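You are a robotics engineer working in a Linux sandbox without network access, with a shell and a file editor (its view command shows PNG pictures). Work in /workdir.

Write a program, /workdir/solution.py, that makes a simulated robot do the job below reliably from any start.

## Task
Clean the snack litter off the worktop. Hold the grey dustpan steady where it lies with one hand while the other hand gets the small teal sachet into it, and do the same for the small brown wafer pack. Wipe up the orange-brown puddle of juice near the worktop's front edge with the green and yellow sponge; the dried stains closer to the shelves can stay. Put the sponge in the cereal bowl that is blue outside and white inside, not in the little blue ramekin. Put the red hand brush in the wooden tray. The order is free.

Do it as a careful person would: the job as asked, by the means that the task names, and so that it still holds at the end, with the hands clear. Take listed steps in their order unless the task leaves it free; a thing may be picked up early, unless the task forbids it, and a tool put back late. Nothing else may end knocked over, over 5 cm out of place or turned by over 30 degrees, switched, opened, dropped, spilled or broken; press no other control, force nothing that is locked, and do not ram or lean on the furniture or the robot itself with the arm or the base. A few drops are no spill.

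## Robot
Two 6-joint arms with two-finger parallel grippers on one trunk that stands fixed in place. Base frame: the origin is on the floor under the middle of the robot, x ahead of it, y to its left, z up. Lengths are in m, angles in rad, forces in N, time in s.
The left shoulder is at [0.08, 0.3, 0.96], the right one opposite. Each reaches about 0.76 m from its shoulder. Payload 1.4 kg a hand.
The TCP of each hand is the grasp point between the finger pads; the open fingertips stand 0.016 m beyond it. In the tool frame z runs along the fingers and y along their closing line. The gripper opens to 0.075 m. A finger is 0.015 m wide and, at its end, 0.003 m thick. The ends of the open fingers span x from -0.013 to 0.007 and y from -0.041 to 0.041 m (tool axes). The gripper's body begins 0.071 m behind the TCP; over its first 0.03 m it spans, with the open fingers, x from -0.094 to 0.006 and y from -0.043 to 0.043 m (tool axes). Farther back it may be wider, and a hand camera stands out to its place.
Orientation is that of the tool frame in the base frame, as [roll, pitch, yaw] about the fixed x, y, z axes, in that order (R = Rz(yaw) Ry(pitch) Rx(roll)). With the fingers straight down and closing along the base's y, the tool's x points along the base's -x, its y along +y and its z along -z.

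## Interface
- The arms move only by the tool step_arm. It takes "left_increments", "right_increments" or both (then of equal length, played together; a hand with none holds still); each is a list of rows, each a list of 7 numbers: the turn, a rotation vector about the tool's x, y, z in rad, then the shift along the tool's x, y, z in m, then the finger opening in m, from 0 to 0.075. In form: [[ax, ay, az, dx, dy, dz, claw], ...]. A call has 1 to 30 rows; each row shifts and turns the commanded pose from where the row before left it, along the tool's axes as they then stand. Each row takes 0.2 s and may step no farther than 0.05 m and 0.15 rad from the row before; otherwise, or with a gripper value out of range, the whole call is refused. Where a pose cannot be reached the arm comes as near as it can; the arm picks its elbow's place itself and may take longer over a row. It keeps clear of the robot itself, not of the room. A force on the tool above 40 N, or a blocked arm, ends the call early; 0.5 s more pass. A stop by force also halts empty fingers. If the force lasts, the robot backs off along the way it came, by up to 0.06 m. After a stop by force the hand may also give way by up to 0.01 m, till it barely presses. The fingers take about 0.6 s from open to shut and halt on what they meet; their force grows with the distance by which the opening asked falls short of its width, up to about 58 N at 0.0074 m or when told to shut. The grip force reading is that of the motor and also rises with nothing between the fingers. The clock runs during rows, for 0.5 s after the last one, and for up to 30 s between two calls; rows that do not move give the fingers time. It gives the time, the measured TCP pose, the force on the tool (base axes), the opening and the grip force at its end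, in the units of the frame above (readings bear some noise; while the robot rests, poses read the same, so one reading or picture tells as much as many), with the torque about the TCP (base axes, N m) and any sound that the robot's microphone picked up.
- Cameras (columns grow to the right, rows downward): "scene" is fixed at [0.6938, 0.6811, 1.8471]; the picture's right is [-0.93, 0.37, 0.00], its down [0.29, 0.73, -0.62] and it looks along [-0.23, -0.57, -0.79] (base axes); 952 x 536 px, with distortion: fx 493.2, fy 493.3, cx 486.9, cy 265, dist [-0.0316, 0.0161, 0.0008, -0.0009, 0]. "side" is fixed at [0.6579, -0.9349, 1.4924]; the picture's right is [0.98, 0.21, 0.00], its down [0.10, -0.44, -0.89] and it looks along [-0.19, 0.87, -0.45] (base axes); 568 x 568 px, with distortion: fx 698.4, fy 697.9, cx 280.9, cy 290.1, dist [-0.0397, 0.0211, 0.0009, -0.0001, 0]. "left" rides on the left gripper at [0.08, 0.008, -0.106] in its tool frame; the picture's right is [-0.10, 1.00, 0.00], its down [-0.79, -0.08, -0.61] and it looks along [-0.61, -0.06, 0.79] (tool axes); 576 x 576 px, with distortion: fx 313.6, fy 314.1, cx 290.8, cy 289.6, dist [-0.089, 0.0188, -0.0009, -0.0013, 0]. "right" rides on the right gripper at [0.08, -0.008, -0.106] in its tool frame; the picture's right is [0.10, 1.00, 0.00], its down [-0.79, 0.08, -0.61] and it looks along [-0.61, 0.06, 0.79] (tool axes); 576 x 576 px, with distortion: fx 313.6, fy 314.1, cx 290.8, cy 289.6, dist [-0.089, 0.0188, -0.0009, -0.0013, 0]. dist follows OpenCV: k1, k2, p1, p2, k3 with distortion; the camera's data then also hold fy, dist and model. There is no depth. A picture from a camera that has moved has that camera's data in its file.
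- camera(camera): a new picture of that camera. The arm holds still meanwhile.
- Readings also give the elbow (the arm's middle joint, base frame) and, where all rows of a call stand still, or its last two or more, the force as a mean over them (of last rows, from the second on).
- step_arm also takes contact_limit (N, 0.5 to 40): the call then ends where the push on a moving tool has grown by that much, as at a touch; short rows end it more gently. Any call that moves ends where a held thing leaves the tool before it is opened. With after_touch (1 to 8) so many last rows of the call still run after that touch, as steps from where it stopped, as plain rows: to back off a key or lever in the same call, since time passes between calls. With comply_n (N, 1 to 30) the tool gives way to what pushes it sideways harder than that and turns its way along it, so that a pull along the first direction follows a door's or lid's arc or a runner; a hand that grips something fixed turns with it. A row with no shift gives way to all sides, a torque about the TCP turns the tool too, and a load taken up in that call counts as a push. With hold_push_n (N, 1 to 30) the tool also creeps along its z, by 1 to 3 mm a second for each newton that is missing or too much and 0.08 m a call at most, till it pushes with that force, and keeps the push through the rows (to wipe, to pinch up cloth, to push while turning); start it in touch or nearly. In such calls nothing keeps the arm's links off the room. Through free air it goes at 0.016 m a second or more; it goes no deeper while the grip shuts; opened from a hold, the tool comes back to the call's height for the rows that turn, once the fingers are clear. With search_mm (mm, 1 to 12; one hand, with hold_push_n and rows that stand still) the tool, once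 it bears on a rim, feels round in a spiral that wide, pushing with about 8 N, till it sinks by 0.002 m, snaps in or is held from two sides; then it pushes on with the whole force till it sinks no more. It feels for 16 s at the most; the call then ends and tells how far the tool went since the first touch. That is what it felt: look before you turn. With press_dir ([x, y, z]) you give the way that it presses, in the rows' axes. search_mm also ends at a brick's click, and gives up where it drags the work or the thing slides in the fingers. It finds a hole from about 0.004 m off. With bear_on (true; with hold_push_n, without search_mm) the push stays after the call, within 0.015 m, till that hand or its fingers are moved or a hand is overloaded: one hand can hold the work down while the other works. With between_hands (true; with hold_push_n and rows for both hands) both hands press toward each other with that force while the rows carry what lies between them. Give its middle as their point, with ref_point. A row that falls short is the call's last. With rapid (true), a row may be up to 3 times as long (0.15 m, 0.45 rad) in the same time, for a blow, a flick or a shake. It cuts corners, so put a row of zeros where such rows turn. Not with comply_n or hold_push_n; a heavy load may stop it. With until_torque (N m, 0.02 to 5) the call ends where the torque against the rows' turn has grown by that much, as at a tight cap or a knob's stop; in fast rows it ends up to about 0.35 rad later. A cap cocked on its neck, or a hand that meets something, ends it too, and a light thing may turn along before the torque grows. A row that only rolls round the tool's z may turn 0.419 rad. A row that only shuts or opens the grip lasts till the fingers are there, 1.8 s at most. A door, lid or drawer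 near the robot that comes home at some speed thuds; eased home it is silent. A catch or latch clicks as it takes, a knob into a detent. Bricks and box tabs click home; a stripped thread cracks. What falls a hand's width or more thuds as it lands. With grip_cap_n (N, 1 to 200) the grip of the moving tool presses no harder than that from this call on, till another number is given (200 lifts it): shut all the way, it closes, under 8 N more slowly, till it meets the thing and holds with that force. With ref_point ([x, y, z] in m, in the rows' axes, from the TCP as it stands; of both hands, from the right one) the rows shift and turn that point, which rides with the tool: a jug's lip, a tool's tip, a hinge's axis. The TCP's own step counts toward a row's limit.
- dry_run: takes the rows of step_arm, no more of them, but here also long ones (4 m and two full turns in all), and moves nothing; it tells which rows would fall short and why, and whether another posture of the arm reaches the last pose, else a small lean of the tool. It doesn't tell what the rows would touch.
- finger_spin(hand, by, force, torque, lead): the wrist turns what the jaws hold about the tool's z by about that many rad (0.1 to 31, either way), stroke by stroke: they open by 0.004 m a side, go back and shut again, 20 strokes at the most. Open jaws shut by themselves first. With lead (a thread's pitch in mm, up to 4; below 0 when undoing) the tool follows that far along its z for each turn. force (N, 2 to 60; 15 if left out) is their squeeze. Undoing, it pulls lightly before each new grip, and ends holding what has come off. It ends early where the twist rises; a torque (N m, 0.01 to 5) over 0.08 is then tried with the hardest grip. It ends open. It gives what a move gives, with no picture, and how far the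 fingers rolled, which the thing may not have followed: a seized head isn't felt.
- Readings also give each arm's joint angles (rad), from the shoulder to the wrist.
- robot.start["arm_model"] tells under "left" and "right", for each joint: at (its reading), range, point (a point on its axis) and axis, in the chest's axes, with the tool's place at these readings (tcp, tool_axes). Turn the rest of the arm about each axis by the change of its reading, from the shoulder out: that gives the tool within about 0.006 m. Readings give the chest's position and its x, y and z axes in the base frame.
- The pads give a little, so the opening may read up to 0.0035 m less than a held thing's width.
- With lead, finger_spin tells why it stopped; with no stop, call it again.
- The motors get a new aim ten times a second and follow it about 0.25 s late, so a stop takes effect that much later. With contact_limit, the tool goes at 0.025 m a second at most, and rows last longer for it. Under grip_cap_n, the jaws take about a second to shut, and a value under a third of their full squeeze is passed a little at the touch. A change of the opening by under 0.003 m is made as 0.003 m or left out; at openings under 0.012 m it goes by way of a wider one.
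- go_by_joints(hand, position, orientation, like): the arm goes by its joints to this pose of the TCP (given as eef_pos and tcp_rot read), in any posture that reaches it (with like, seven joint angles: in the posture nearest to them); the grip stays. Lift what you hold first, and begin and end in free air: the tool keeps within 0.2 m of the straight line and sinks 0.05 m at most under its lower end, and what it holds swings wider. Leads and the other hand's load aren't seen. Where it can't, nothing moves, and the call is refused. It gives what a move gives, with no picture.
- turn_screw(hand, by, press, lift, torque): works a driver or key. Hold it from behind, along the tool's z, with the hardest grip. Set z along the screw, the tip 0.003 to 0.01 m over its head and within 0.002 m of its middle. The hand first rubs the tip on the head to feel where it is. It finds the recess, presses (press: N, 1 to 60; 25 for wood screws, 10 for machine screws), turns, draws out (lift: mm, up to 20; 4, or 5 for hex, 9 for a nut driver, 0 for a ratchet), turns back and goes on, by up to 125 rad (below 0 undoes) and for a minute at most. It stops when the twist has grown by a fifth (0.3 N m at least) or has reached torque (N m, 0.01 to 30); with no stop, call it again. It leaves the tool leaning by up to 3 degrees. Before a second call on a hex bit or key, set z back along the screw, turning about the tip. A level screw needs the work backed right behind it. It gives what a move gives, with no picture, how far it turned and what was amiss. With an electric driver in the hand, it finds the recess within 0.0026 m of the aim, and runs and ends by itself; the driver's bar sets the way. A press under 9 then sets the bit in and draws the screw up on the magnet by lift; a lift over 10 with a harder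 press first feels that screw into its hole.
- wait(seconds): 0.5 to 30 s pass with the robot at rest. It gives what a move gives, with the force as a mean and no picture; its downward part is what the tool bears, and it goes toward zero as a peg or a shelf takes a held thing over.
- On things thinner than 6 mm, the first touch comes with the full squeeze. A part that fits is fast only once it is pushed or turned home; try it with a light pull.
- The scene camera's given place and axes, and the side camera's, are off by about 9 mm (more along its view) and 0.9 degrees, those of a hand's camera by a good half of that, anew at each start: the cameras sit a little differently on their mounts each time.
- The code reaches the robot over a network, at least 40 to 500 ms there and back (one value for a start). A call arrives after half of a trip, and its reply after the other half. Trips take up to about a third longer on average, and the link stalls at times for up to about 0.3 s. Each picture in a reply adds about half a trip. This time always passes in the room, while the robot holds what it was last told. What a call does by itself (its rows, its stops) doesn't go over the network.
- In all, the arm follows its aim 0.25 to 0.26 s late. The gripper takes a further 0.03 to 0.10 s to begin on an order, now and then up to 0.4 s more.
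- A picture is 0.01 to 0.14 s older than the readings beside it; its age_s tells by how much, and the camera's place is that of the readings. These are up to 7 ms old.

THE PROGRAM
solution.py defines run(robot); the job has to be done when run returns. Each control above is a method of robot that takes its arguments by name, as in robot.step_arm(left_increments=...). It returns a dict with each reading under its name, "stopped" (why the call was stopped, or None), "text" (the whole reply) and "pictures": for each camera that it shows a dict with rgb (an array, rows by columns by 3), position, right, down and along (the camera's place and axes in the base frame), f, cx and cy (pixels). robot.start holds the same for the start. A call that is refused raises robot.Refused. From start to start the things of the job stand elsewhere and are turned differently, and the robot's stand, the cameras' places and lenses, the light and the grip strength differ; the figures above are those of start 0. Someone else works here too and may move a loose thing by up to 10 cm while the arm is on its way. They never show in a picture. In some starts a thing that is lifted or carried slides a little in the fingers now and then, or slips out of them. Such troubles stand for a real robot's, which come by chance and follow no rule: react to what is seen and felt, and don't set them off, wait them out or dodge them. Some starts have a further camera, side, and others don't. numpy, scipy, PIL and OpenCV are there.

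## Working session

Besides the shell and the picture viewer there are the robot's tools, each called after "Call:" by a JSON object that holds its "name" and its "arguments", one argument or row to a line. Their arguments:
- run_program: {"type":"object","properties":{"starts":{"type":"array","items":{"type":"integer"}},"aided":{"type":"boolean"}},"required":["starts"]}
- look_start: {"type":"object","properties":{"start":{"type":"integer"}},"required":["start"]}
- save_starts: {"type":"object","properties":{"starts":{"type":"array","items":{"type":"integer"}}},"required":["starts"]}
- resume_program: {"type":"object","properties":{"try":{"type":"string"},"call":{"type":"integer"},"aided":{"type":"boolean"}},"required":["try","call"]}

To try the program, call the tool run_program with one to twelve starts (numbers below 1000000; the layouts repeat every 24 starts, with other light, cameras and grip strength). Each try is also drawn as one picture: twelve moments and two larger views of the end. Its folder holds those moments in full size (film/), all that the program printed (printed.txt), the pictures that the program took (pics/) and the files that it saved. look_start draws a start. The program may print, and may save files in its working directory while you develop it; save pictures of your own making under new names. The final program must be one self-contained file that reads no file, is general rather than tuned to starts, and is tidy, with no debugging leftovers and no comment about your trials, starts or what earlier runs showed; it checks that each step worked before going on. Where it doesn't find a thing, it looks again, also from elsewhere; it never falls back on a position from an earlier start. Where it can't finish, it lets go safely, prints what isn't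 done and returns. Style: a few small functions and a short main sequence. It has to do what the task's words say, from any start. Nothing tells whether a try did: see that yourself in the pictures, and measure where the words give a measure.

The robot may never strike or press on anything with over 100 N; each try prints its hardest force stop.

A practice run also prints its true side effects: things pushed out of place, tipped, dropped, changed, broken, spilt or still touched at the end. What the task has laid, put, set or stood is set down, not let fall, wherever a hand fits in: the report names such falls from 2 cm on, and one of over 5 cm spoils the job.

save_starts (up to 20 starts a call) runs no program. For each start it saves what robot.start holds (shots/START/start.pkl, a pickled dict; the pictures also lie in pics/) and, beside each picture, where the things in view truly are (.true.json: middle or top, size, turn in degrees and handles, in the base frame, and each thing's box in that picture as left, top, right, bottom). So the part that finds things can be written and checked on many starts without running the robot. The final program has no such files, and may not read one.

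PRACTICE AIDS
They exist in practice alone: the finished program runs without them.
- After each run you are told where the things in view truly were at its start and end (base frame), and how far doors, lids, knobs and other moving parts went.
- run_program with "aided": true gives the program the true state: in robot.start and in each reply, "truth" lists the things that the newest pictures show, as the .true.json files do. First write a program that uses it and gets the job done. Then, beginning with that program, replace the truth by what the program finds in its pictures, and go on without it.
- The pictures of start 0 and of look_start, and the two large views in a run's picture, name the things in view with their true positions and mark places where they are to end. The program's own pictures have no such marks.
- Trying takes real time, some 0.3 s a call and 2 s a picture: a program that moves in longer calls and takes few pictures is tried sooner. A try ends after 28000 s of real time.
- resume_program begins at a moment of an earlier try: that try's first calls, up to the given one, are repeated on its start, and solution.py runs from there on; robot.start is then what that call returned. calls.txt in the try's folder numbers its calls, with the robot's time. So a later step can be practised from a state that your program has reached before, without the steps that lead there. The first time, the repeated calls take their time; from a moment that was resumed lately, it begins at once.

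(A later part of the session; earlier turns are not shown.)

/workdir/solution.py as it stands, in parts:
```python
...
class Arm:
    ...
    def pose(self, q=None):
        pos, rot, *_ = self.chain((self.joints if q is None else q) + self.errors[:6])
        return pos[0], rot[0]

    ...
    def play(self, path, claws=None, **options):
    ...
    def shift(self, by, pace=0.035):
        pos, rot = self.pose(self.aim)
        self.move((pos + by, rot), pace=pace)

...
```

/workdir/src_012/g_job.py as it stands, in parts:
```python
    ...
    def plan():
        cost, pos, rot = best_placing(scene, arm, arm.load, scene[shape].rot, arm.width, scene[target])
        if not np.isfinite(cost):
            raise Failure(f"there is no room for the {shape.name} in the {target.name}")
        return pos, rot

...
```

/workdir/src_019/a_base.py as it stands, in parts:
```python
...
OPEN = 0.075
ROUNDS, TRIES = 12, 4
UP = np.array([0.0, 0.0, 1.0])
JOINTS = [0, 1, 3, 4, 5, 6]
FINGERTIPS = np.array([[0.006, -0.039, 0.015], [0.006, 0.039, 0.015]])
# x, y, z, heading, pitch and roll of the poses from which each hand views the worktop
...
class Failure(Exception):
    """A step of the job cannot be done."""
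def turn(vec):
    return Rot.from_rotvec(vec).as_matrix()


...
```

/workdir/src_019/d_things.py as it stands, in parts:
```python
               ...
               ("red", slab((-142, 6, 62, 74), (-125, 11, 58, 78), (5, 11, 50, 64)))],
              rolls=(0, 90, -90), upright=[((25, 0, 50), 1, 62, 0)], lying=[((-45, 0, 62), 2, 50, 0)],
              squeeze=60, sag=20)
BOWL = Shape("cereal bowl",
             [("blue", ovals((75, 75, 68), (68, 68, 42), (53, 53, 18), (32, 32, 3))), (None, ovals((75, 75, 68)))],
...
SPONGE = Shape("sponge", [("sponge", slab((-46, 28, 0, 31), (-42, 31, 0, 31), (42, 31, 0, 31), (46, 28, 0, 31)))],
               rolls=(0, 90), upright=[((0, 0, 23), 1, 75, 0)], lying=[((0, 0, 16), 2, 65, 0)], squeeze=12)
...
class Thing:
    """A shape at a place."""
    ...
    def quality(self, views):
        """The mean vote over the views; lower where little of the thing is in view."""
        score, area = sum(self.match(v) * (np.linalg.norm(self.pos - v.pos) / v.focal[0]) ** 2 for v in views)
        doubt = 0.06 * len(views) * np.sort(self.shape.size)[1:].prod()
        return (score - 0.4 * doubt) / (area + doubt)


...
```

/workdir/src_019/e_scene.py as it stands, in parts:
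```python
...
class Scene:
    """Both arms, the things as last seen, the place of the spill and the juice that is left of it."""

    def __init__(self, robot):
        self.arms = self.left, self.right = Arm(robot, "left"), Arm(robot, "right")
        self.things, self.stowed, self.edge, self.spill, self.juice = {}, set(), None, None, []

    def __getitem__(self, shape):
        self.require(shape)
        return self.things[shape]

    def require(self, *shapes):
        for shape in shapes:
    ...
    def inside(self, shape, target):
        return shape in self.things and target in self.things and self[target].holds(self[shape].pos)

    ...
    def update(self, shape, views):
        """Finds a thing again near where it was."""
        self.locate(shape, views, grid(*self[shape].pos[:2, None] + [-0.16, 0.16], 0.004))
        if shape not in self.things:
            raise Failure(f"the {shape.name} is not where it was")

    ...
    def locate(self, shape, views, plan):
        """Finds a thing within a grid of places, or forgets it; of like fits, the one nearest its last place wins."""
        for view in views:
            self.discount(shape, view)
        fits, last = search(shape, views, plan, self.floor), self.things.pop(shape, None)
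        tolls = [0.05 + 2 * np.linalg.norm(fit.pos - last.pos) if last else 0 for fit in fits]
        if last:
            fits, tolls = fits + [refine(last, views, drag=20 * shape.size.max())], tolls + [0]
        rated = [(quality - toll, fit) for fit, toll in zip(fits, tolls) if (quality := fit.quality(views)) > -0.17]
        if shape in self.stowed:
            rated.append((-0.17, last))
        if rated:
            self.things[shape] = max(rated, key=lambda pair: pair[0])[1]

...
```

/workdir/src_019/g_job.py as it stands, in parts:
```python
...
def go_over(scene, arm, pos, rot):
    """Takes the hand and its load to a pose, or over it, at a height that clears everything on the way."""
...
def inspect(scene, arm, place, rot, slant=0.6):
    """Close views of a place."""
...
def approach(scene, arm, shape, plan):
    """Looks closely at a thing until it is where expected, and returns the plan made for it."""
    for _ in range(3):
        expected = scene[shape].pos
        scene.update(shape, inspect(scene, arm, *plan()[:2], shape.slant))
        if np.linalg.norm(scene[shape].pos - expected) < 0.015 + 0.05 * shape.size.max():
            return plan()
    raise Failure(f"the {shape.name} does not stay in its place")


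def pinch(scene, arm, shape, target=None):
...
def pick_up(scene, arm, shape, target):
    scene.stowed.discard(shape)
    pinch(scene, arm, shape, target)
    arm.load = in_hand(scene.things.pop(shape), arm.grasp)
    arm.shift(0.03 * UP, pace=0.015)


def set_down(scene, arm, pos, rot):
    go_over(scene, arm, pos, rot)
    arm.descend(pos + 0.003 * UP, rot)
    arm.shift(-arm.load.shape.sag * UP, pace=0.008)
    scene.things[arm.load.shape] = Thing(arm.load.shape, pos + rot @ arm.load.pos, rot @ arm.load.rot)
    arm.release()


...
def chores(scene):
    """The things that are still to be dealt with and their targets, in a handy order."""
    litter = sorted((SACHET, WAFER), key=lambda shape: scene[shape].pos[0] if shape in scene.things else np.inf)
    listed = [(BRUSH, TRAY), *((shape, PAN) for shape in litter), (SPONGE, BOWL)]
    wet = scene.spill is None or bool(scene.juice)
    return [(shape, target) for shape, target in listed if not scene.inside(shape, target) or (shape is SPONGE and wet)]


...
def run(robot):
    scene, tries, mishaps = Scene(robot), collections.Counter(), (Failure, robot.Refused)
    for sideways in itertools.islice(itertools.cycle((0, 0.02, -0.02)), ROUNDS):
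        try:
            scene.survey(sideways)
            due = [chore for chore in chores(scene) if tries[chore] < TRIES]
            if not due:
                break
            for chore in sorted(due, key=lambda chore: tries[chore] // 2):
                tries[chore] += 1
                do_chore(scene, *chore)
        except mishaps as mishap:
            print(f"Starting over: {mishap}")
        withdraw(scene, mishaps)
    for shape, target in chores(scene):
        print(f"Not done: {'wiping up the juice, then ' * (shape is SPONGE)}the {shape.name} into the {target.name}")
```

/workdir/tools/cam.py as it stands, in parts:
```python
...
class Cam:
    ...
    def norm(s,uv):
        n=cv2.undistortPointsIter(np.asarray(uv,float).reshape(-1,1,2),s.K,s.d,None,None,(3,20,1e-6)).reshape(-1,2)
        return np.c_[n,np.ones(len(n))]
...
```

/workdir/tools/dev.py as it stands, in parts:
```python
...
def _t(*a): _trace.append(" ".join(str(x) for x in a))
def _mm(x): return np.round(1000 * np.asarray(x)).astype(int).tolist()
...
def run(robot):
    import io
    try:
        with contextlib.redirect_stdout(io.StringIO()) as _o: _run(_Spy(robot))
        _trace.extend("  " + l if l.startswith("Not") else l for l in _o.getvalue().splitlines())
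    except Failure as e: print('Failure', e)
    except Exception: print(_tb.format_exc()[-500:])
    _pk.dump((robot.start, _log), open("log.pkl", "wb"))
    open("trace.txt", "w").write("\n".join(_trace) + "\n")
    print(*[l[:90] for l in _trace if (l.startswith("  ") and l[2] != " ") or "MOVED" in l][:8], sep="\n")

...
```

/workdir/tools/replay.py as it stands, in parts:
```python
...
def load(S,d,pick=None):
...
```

```bash
cd /workdir && python3 - <<'E'
def sub(f,a,b):
    s=open(f).read();assert s.count(a)==1,(f,a,s.count(a));open(f,'w').write(s.replace(a,b))
D='src/d_things.py';F='src/f_plan.py';G='src/g_job.py';E_='src/e_scene.py'
s=open(D).read();a=s.index("              rolls=(0, 90, -90)");b=s.index("BOWL = Shape")
s=s[:a]+'''              rolls=(0, 90, -90), squeeze=60, sag=20, upright=[((25, 0, 50), 1, 62, 0), ((-12, 0, 52), 1, 58, 3)],
              lying=[((15, 0, 30), 2, 75, 0), ((-45, 0, 62), 2, 50, 4)])
'''+s[b:];open(D,'w').write(s)
sub(E_,'''    """Both arms, the things as last seen, the place of the spill and the juice that is left of it."""''',
'''    """Both arms, the things as last seen, the place of the spill and the juice that is left of it.

    stowed: the things seen to lie in their targets. lifted: those picked up and not set down since.
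    """''')
sub(E_,"self.things, self.stowed, self.edge, self.spill, self.juice = {}, set(), None, None, []","self.things, self.stowed, self.lifted = {}, set(), set()\n        self.edge, self.spill, self.juice = None, None, []")
sub(G,'''    for _ in range(3):
        expected = scene[shape].pos
        scene.update(shape, inspect(scene, arm, *plan()[:2], shape.slant))
        if np.linalg.norm(scene[shape].pos - expected) < 0.015 + 0.05 * shape.size.max():
            return plan()
    raise Failure(f"the {shape.name} does not stay in its place")
''','''    for _ in range(3):
        expected, views = scene[shape].pos, inspect(scene, arm, *plan()[:2], shape.slant)
        scene.update(shape, views)
        stayed = np.linalg.norm(scene[shape].pos - expected) < 0.015 + 0.05 * shape.size.max()
        if stayed and scene[shape].quality(views[-1:]) > FAINTEST:
            break
    return plan()
''')
sub(G,"    arm.shift(0.03 * UP, pace=0.015)\n","    scene.lifted.add(shape)\n    arm.shift(0.03 * UP, pace=0.015)\n")
sub(G,"    scene.things[arm.load.shape] = Thing(","    scene.lifted.discard(arm.load.shape)\n    scene.things[arm.load.shape] = Thing(")
sub(G,'''    wet = scene.spill is None or bool(scene.juice)
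    return [(shape, target) for shape, target in listed if not scene.inside(shape, target) or (shape is SPONGE and wet)]
''','''    wet = scene.spill is None or sum(map(len, scene.juice)) > DROPS
    return [(shape, target) for shape, target in listed
            if not scene.inside(shape, target) or shape in scene.lifted or (shape is SPONGE and wet)]
''')
sub(G,"(0, 0.02, -0.02)","(0, 0.04, -0.04)")
sub(E_,"> -0.17]","> FAINTEST]");sub(E_,"(-0.17, last)","(FAINTEST, last)")
sub('src/a_base.py',"ROUNDS, TRIES = 12, 4\n","ROUNDS, TRIES = 12, 4\nFAINTEST = -0.17  # the poorest fit of an outline that counts as seeing the thing\nDROPS = 20  # so many 2 mm cells of juice are only a few drops\n")
E
cat > tools/stress.py <<'E'


# ---- stress test: own drops and stale beliefs
_rng = np.random.default_rng(int(_time.time() * 1000) % 100000)
_dropped, _staled = set(), set()
_set_down, _approach = set_down, approach
def set_down(scene, arm, pos, rot):
    shape = arm.load.shape
    if shape not in _dropped and _rng.random() < _PDROP:
        _dropped.add(shape)
        here, held = arm.pose(arm.aim); share = _rng.uniform(0, .8); back = arm.grasp.pos
        go_over(scene, arm, back + share * (pos - back), arm.grasp.rot)
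        arm.claw = arm.grasp.opening; arm.load = None; arm.play(np.tile(arm.aim, (3, 1)))
        _t("   DROP", len(_log), shape.name, _mm(arm.pose()[0])); raise Failure("test drop")
    _set_down(scene, arm, pos, rot)
def approach(scene, arm, shape, plan):
    if shape not in _staled and _rng.random() < _PSTALE:
        _staled.add(shape); a = _rng.uniform(0, 7); t = scene[shape]; d = _rng.uniform(.04, .1) * np.array([np.cos(a), np.sin(a), 0])
        scene.things[shape] = Thing(shape, t.pos + d, turn(_rng.uniform(-.15, .15) * UP) @ t.rot); _t("   STALE", len(_log), shape.name, _mm(d)[:2])
    return _approach(scene, arm, shape, plan)
E
echo "_PDROP, _PSTALE = 0.75, 0" > /tmp/cfg.py; python3 tools/build.py tools/dev.py tools/stress.py /tmp/cfg.py; sed -i 's/ or "MOVED" in l\]\[:8\]/][:3]/' tools/dev.py; python3 tools/build.py tools/dev.py tools/stress.py /tmp/cfg.py; python3 -c "import ast;ast.parse(open('solution.py').read())"
```

```text
(no output)
```

Call:
{"name": "run_program", "arguments": {
  "starts": [26,29,33,45]
}}

```text
start 26: the program ran to its end; ended at 1019 s after 484 calls; force stops 0; side effects: hand brush was dropped, not set down; hand brush was let fall 11 cm into its place; picture: runs/021_start26/film.png
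truly, at the start (base frame, m): dustpan middle [0.492, 0.0, 0.912], turned 0.0 degrees; mint sachet middle [0.482, 0.225, 0.913], turned -77.0 degrees; wafer pack middle [0.488, 0.173, 0.927], turned 21.0 degrees; sponge middle [0.368, 0.484, 0.896]; cereal bowl middle [0.614, 0.32, 0.914], turned -84.0 degrees; hand brush middle [0.596, -0.176, 0.919], turned -175.0 degrees; wooden tray middle [0.535, -0.38, 0.911], turned 0.0 degrees; flour scoop middle [0.43, -0.65, 0.901], turned -70.0 degrees; kitchen scale tare button middle [0.614, 0.485, 0.899], slid to -0.0 (shut 0.0, open 0.002)
truly, at the end (base frame, m): dustpan middle [0.498, -0.002, 0.912], turned 0.0 degrees; mint sachet middle [0.375, 0.104, 0.886]; wafer pack middle [0.492, -0.046, 0.929]; sponge middle [0.62, 0.32, 0.921]; cereal bowl middle [0.614, 0.32, 0.914], turned -84.0 degrees; hand brush middle [0.525, -0.181, 0.898], turned 162.0 degrees; wooden tray middle [0.535, -0.38, 0.911], turned 0.0 degrees; flour scoop middle [0.43, -0.65, 0.901], turned -70.0 degrees; kitchen scale tare button middle [0.614, 0.485, 0.899], slid to -0.0 (shut 0.0, open 0.002); ramekin middle [0.47, 0.71, 0.903], turned -90.0 degrees; jar lid middle [0.65, -0.63, 0.972], turned -90.0 degrees; popping corn jar middle [0.65, -0.63, 0.927], turned -90.0 degrees
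truly, parts that move: kitchen scale tare button slides from 0 (shut) to 2 (open) mm: -0 at the start, -0 to -0 on the way, -0 at the end; dial turns from 0 (shut) to 355 (open) degrees: 0 at the start, 0 to 0 on the way, 0 at the end; middle pantry counter cupboard door turns from 0 (shut) to 94 (open) degrees: 0 at the start, 0 to 0 on the way, 0 at the end
  FAIL 42 do_chore test drop
  FAIL 76 do_chore there is no room to grip the hand brush
  FAIL 128 do_chore test drop

start 29: the program ran to its end; ended at 885 s after 432 calls; force stops 0; side effects: mint sachet was let fall 2 cm into its place; picture: runs/021_start29/film.png
truly, at the start (base frame, m): dustpan middle [0.542, 0.0, 0.912], turned 0.0 degrees; mint sachet middle [0.575, 0.171, 0.913], turned -168.0 degrees; wafer pack middle [0.519, 0.226, 0.927], turned -174.0 degrees; sponge middle [0.479, 0.512, 0.896]; cereal bowl middle [0.683, 0.333, 0.914], turned -141.0 degrees; hand brush middle [0.479, -0.175, 0.919], turned 0.0 degrees; wooden tray middle [0.585, -0.38, 0.911], turned 0.0 degrees; flour scoop middle [0.48, -0.65, 0.901], turned -70.0 degrees; kitchen scale tare button middle [0.664, 0.485, 0.899], slid to -0.0 (shut 0.0, open 0.002)
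truly, at the end (base frame, m): dustpan middle [0.543, 0.009, 0.912], turned 1.0 degrees; mint sachet middle [0.542, -0.03, 0.889]; wafer pack middle [0.521, 0.048, 0.891]; sponge middle [0.69, 0.332, 0.921], turned -10.0 degrees; cereal bowl middle [0.683, 0.333, 0.914], turned -141.0 degrees; hand brush middle [0.583, -0.39, 0.907], turned 4.0 degrees; wooden tray middle [0.585, -0.38, 0.911], turned 0.0 degrees; flour scoop middle [0.48, -0.65, 0.901], turned -70.0 degrees; kitchen scale tare button middle [0.664, 0.485, 0.899], slid to -0.0 (shut 0.0, open 0.002); ramekin middle [0.52, 0.71, 0.903], turned -90.0 degrees
truly, parts that move: kitchen scale tare button slides from 0 (shut) to 2 (open) mm: -0 at the start, -0 to -0 on the way, -0 at the end; dial turns from 0 (shut) to 355 (open) degrees: 0 at the start, 0 to 0 on the way, 0 at the end; nut mill crank turns from 0 (shut) to 360 (open) degrees: 0 at the start, 0 to 0 on the way, 0 at the end
  FAIL 41 do_chore test drop
  FAIL 121 do_chore test drop
  FAIL 176 do_chore test drop

start 33: the program ran to its end; ended at 766 s after 366 calls; force stops 0; side effects: none; picture: runs/021_start33/film.png
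truly, at the start (base frame, m): dustpan middle [0.542, 0.0, 0.912], turned 0.0 degrees; mint sachet middle [0.525, 0.214, 0.913], turned -9.0 degrees; wafer pack middle [0.577, 0.193, 0.927], turned 131.0 degrees; sponge middle [0.424, 0.427, 0.896]; cereal bowl middle [0.666, 0.332, 0.914], turned 46.0 degrees; hand brush middle [0.579, -0.178, 0.919], turned 178.0 degrees; wooden tray middle [0.585, -0.38, 0.911], turned 0.0 degrees; flour scoop middle [0.48, -0.65, 0.901], turned -70.0 degrees; kitchen scale tare button middle [0.664, 0.485, 0.899], slid to -0.0 (shut 0.0, open 0.002)
truly, at the end (base frame, m): dustpan middle [0.544, -0.004, 0.912], turned 0.0 degrees; mint sachet middle [0.559, 0.022, 0.89]; wafer pack middle [0.523, 0.083, 0.914]; sponge middle [0.695, 0.316, 0.921], turned -160.0 degrees; cereal bowl middle [0.691, 0.317, 0.914], turned 42.0 degrees; hand brush middle [0.589, -0.381, 0.928], turned 178.0 degrees; wooden tray middle [0.585, -0.38, 0.911], turned 0.0 degrees; flour scoop middle [0.48, -0.65, 0.901], turned -70.0 degrees; kitchen scale tare button middle [0.664, 0.485, 0.899], slid to -0.0 (shut 0.0, open 0.002); ramekin middle [0.52, 0.71, 0.903], turned -90.0 degrees
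truly, parts that move: kitchen scale tare button slides from 0 (shut) to 2 (open) mm: -0 at the start, -0 to -0 on the way, -0 at the end; top right pantry counter drawer slides from 0 (shut) to 705 (open) mm: 0 at the start, 0 to 0 on the way, 0 at the end; dial turns from 0 (shut) to 355 (open) degrees: 0 at the start, 0 to 0 on the way, 0 at the end; second right pantry counter drawer slides from 0 (shut) to 705 (open) mm: 0 at the start, 0 to 0 on the way, 0 at the end; middle pantry counter cupboard door turns from 0 (shut) to 94 (open) degrees: 0 at the start, 0 to 0 on the way, 0 at the end; left pantry counter cupboard door turns from 0 (shut) to 94 (open) degrees: 0 at the start, 0 to 0 on the way, 0 at the end
  FAIL 76 do_chore test drop
  FAIL 155 do_chore test drop
  FAIL 187 do_chore the wafer pack is not to be seen

start 45: the program ran to its end; ended at 785 s after 333 calls; force stops 0; side effects: mint sachet was dropped, not set down; mint sachet was let fall 9 cm into its place; picture: runs/021_start45/film.png
truly, at the start (base frame, m): dustpan middle [0.542, 0.1, 0.912], turned 0.0 degrees; mint sachet middle [0.524, 0.318, 0.913], turned 127.0 degrees; wafer pack middle [0.73, 0.29, 0.927], turned -172.0 degrees; sponge middle [0.431, 0.613, 0.896]; cereal bowl middle [0.707, 0.426, 0.914], turned -151.0 degrees; hand brush middle [0.465, -0.053, 0.919], turned 0.0 degrees; wooden tray middle [0.585, -0.28, 0.911], turned 0.0 degrees; flour scoop middle [0.48, -0.55, 0.901], turned -70.0 degrees; cereal bowl middle [0.5, -0.78, 0.914], turned -90.0 degrees
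truly, at the end (base frame, m): dustpan middle [0.542, 0.096, 0.912], turned 0.0 degrees; mint sachet middle [0.565, 0.14, 0.916]; wafer pack middle [0.546, 0.089, 0.929]; sponge middle [0.717, 0.428, 0.924], turned -173.0 degrees; cereal bowl middle [0.707, 0.426, 0.914], turned -151.0 degrees; hand brush middle [0.613, -0.306, 0.919], turned 12.0 degrees; wooden tray middle [0.585, -0.28, 0.911], turned 0.0 degrees; flour scoop middle [0.48, -0.55, 0.901], turned -70.0 degrees; jar lid middle [0.7, -0.53, 0.972], turned -90.0 degrees; kitchen scale tare button middle [0.664, 0.585, 0.899], slid to -0.0 (shut 0.0, open 0.002)
truly, parts that move: kitchen scale tare button slides from 0 (shut) to 2 (open) mm: -0 at the start, -0 to -0 on the way, -0 at the end; dial turns from 0 (shut) to 355 (open) degrees: 0 at the start, 0 to 0 on the way, 0 at the end; popcorn maker switch turns from -12 (shut) to 12 (open) degrees: -12 at the start, -12 to -12 on the way, -12 at the end; middle pantry counter cupboard door turns from 0 (shut) to 94 (open) degrees: 0 at the start, 0 to 0 on the way, 0 at the end; left pantry counter cupboard door turns from 0 (shut) to 94 (open) degrees: 0 at the start, 0 to 0 on the way, 0 at the end
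  FAIL 41 do_chore test drop
  FAIL 121 do_chore test drop
  FAIL 201 do_chore test drop
```

```bash
cd /workdir && f(){ grep -v " look \| juice \|dustpan\|grip r (15\|r p60\|test drop\|Starting" runs/021_start$1/trace.txt | sed 's/ tray\[[^]]*\]//; s/mekin\[[^]]*\] //; s/ err.*//' | cut -c1-125; }; f 26 | grep -v "ponge \|bowl  " | sed -n '5,40p'; echo; f 45 | grep -i "achet\|grip l\|drop" | head -14
```

```text
40 see wooden tray  [531, -389, 911] d [0, 0] y-0 q0.66/0.66 
   DROP 42 hand brush [557, -208, 1047]
72 survey  stpan[492, -6] brush[522, -188]LY  bowl[620, 314] ponge[372, 480] achet[481, 218]  pack[488, 168] [801]
76 see hand brush  [522, -186, 897] d [1, 2] y-0 q0.19/0.23 LY
  FAIL 76 do_chore there is no room to grip the hand brush
104 survey  stpan[492, -6] brush[522, -186]LY  bowl[620, 315] ponge[372, 481] achet[481, 218]  pack[488, 168] [818]
118 see teal sachet  [478, 220, 913] d [-3, 2] y0 q0.45/0.50 
124 down [478, 220, 48] l p40 h-85 l0
125 grip l (4,) 2 5.0
   DROP 128 teal sachet [482, 142, 1054]
160 survey  stpan[492, -6] brush[523, -186]LY  bowl[620, 315] ponge[372, 481] achet[425, 134]LY  pack[488, 169] [799]
  FAIL 170 do_chore there is no room to grip the teal sachet
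200 survey  stpan[492, -6] brush[523, -186]LY  bowl[620, 314] ponge[373, 480] achet[425, 134]LY  pack[488, 169] [805]
214 see wafer pack  [487, 166, 927] d [-1, -2] y-8 q0.24/0.31 
219 down [487, 166, 74] l p50 h3 l0
220 grip l (4,) 2 4.8
226 down [487, -51, 80] l p51 h-72 l-0
233 see wafer pack  [484, -58, 930] d [-3, -7] y-8 q0.09/0.18 
233 done wafer pack t 502.6
245 down [371, 483, 23] l p40 h98 l0
246 grip l (12,) 42 7.6
252 down [395, 243, 23] l p40 h38 l-0
290 survey  stpan[492, -6] brush[523, -186]LY  bowl[620, 316] ponge[447, 471] achet[425, 134]LY  pack[488, -51] []
300 down [447, 471, 23] l p40 h88 l0
301 grip l (12,) 43 7.1
310 down [626, 315, 46] l p40 h12 l-1
  FAIL 317 do_chore there is no room to grip the hand brush
345 survey  stpan[492, -6] brush[522, -187]LY  bowl[619, 315] ponge[633, 315] achet[426, 133]LY  pack[487, -50] []
349 see hand brush  [523, -186, 897] d [0, 1] y-0 q0.22/0.23 LY
  FAIL 349 do_chore there is no room to grip the hand brush
377 survey  stpan[492, -6] brush[523, -187]LY  bowl[620, 314] ponge[634, 315] achet[425, 133]LY  pack[487, -50] []
391 see teal sachet  [423, 135, 889] d [-2, 1] y-15 q0.27/0.32 LY
397 down [415, 132, 21] l p0 h5 l0
398 grip l (4,) 0 38.0
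  FAIL 398 do_chore the fingers closed beside the teal sachet
430 survey  stpan[492, -6] brush[523, -187]LY  bowl[620, 315] ponge[634, 316] achet[424, 133]LY  pack[489, -54] []

26 survey  stpan[544, 112] brush[472, -43]  bowl[707, 450] ponge[419, 627] achet[516, 321]  pack[727, 305] [876]
   DROP 41 hand brush [553, -213, 1045]
71 survey  stpan[544, 112] brush[571, -295]LY  bowl[707, 449] ponge[420, 627] achet[519, 321]  pack[725, 306] [858]
112 see teal sachet  [516, 330, 913] d [-3, 9] y123 q-0.08/0.16 
118 grip l (4,) 2 31.2
   DROP 121 teal sachet [543, 202, 1031]
153 survey  stpan[544, 112] brush[610, -311]LY  bowl[706, 450] ponge[420, 628] achet[545, 203]  pack[726, 306] [861]
167 see teal sachet  [542, 202, 916] d [-3, -1] y1 q0.12/0.14 
174 grip l (4,) 2 5.1
188 see teal sachet  [557, 159, 916] d [-1, 6] y-10 q0.20/0.30 
188 done teal sachet t 447.7
198 grip l (4,) 2 4.7
   DROP 201 wafer pack [646, 214, 1040]
233 survey  stpan[544, 112] brush[610, -311]LY  bowl[706, 450] ponge[421, 627] achet[562, 154]  pack[647, 214] [851]
```

```bash
cd /workdir && f(){ grep -v " look \| juice \|dustpan\|grip r (15\|r p60\|test drop\|Starting" runs/021_start$1/trace.txt | sed 's/ tray\[[^]]*\]//; s/mekin\[[^]]*\] //; s/ stpan\[[^]]*\] brush\[[^]]*\]//; s/ err.*//' | cut -c1-105; }; f 33 | sed -n '9,44p'; echo;  f 29 | grep -A2 "see.*LY" | grep -v "^--\|done\|survey" | head -16
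```

```text
67 see teal sachet  [513, 209, 913] d [-6, 4] y-11 q0.20/0.25 
72 down [513, 209, 48] l p40 h-27 l0
73 grip l (4,) 2 33.5
   DROP 76 teal sachet [533, 106, 1058]
108 survey   bowl[669, 328] ponge[421, 422] achet[543, 89]LY  pack[573, 187] [846]
122 see teal sachet  [543, 72, 892] d [0, -16] y-20 q-0.11/0.00 LY
128 down [548, 80, 24] l p40 h-84 l0
129 grip l (4,) 2 20.5
135 down [559, 41, 30] l p40 h-69 l-0
142 see teal sachet  [558, 33, 892] d [6, 1] y13 q0.27/0.49 LY
142 done teal sachet t 306.6
146 see wafer pack  [572, 185, 927] d [-1, -2] y-1 q0.25/0.28 
151 down [572, 185, 74] l p50 h-41 l0
152 grip l (4,) 2 5.0
   DROP 155 wafer pack [554, 86, 1055]
187 survey   bowl[669, 327] ponge[421, 421] achet[560, 41]LY [848]
  FAIL 187 do_chore the wafer pack is not to be seen
215 survey   bowl[668, 327] ponge[421, 421] achet[561, 41]LY  pack[676, -181]LY [851]
219 see sponge  [421, 421, 896] d [-1, 0] y0 q0.92/0.93 
224 down [421, 421, 23] l p40 h85 l0
225 grip l (12,) 42 7.3
231 down [440, 240, 23] l p40 h54 l-0
237 see cereal bowl  [668, 327, 912] d [0, 0] y0 q0.57/0.58 
   DROP 239 sponge [541, 373, 1001]
269 survey   bowl[668, 327] ponge[555, 394] achet[562, 45]LY  pack[676, -181]LY []
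273 see sponge  [554, 394, 896] d [-1, 1] y-2 q0.89/0.90 
279 down [554, 394, 23] l p40 h78 l0
280 grip l (12,) 48 7.2
283 see cereal bowl MOVED [696, 311, 912] d [28, -15] y-3 q0.08/0.70 
285 see cereal bowl  [692, 311, 912] d [-4, -1] y0 q0.42/0.59 
291 down [695, 311, 49] l p53 h17 l-2
298 see sponge  [699, 309, 918] d [6, -1] y-0 q0.53/0.66 
298 done sponge t 633.3
  FAIL 308 do_chore there is no room to grip the wafer pack
338 survey   bowl[692, 311] ponge[700, 311] achet[561, 45]LY []
  FAIL 338 do_chore the wafer pack is not to be seen

75 see hand brush  [537, -282, 907] d [0, 0] y-0 q0.41/0.41 LY
81 down [553, -290, 31] r p30 h3 l0
82 grip r (60,) 60 50.2
98 see hand brush  [580, -392, 907] d [0, -4] y1 q0.33/0.42 LY
112 see wafer pack  [510, 218, 927] d [-2, -3] y-6 q0.23/0.30 
241 see teal sachet MOVED [538, -31, 892] d [-12, -25] y-52 q-0.39/0.28 LY
  FAIL 241 do_chore the wafer pack is not to be seen
```

```bash
cd /workdir; ls; wc -l src/*.py; cat tools/build.py
```

```text
main.py
part1.py
part2.py
pics
runs
shots
solution.py
src
src_012
src_014
src_019
start0
tools
view
   58 src/a_base.py
  151 src/b_arm.py
  130 src/c_cam.py
  187 src/d_things.py
   96 src/e_scene.py
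  125 src/f_plan.py
  140 src/g_job.py
  887 total
import glob,sys
src=''.join(open(f).read() for f in sorted(glob.glob('/workdir/src/*.py'))).rstrip()+'\n'
open('/workdir/main.py','w').write(src)
if len(sys.argv)>1:
    open('/workdir/solution.py','w').write(src+''.join(open(f).read() for f in sys.argv[1:] if f!='final'))
```

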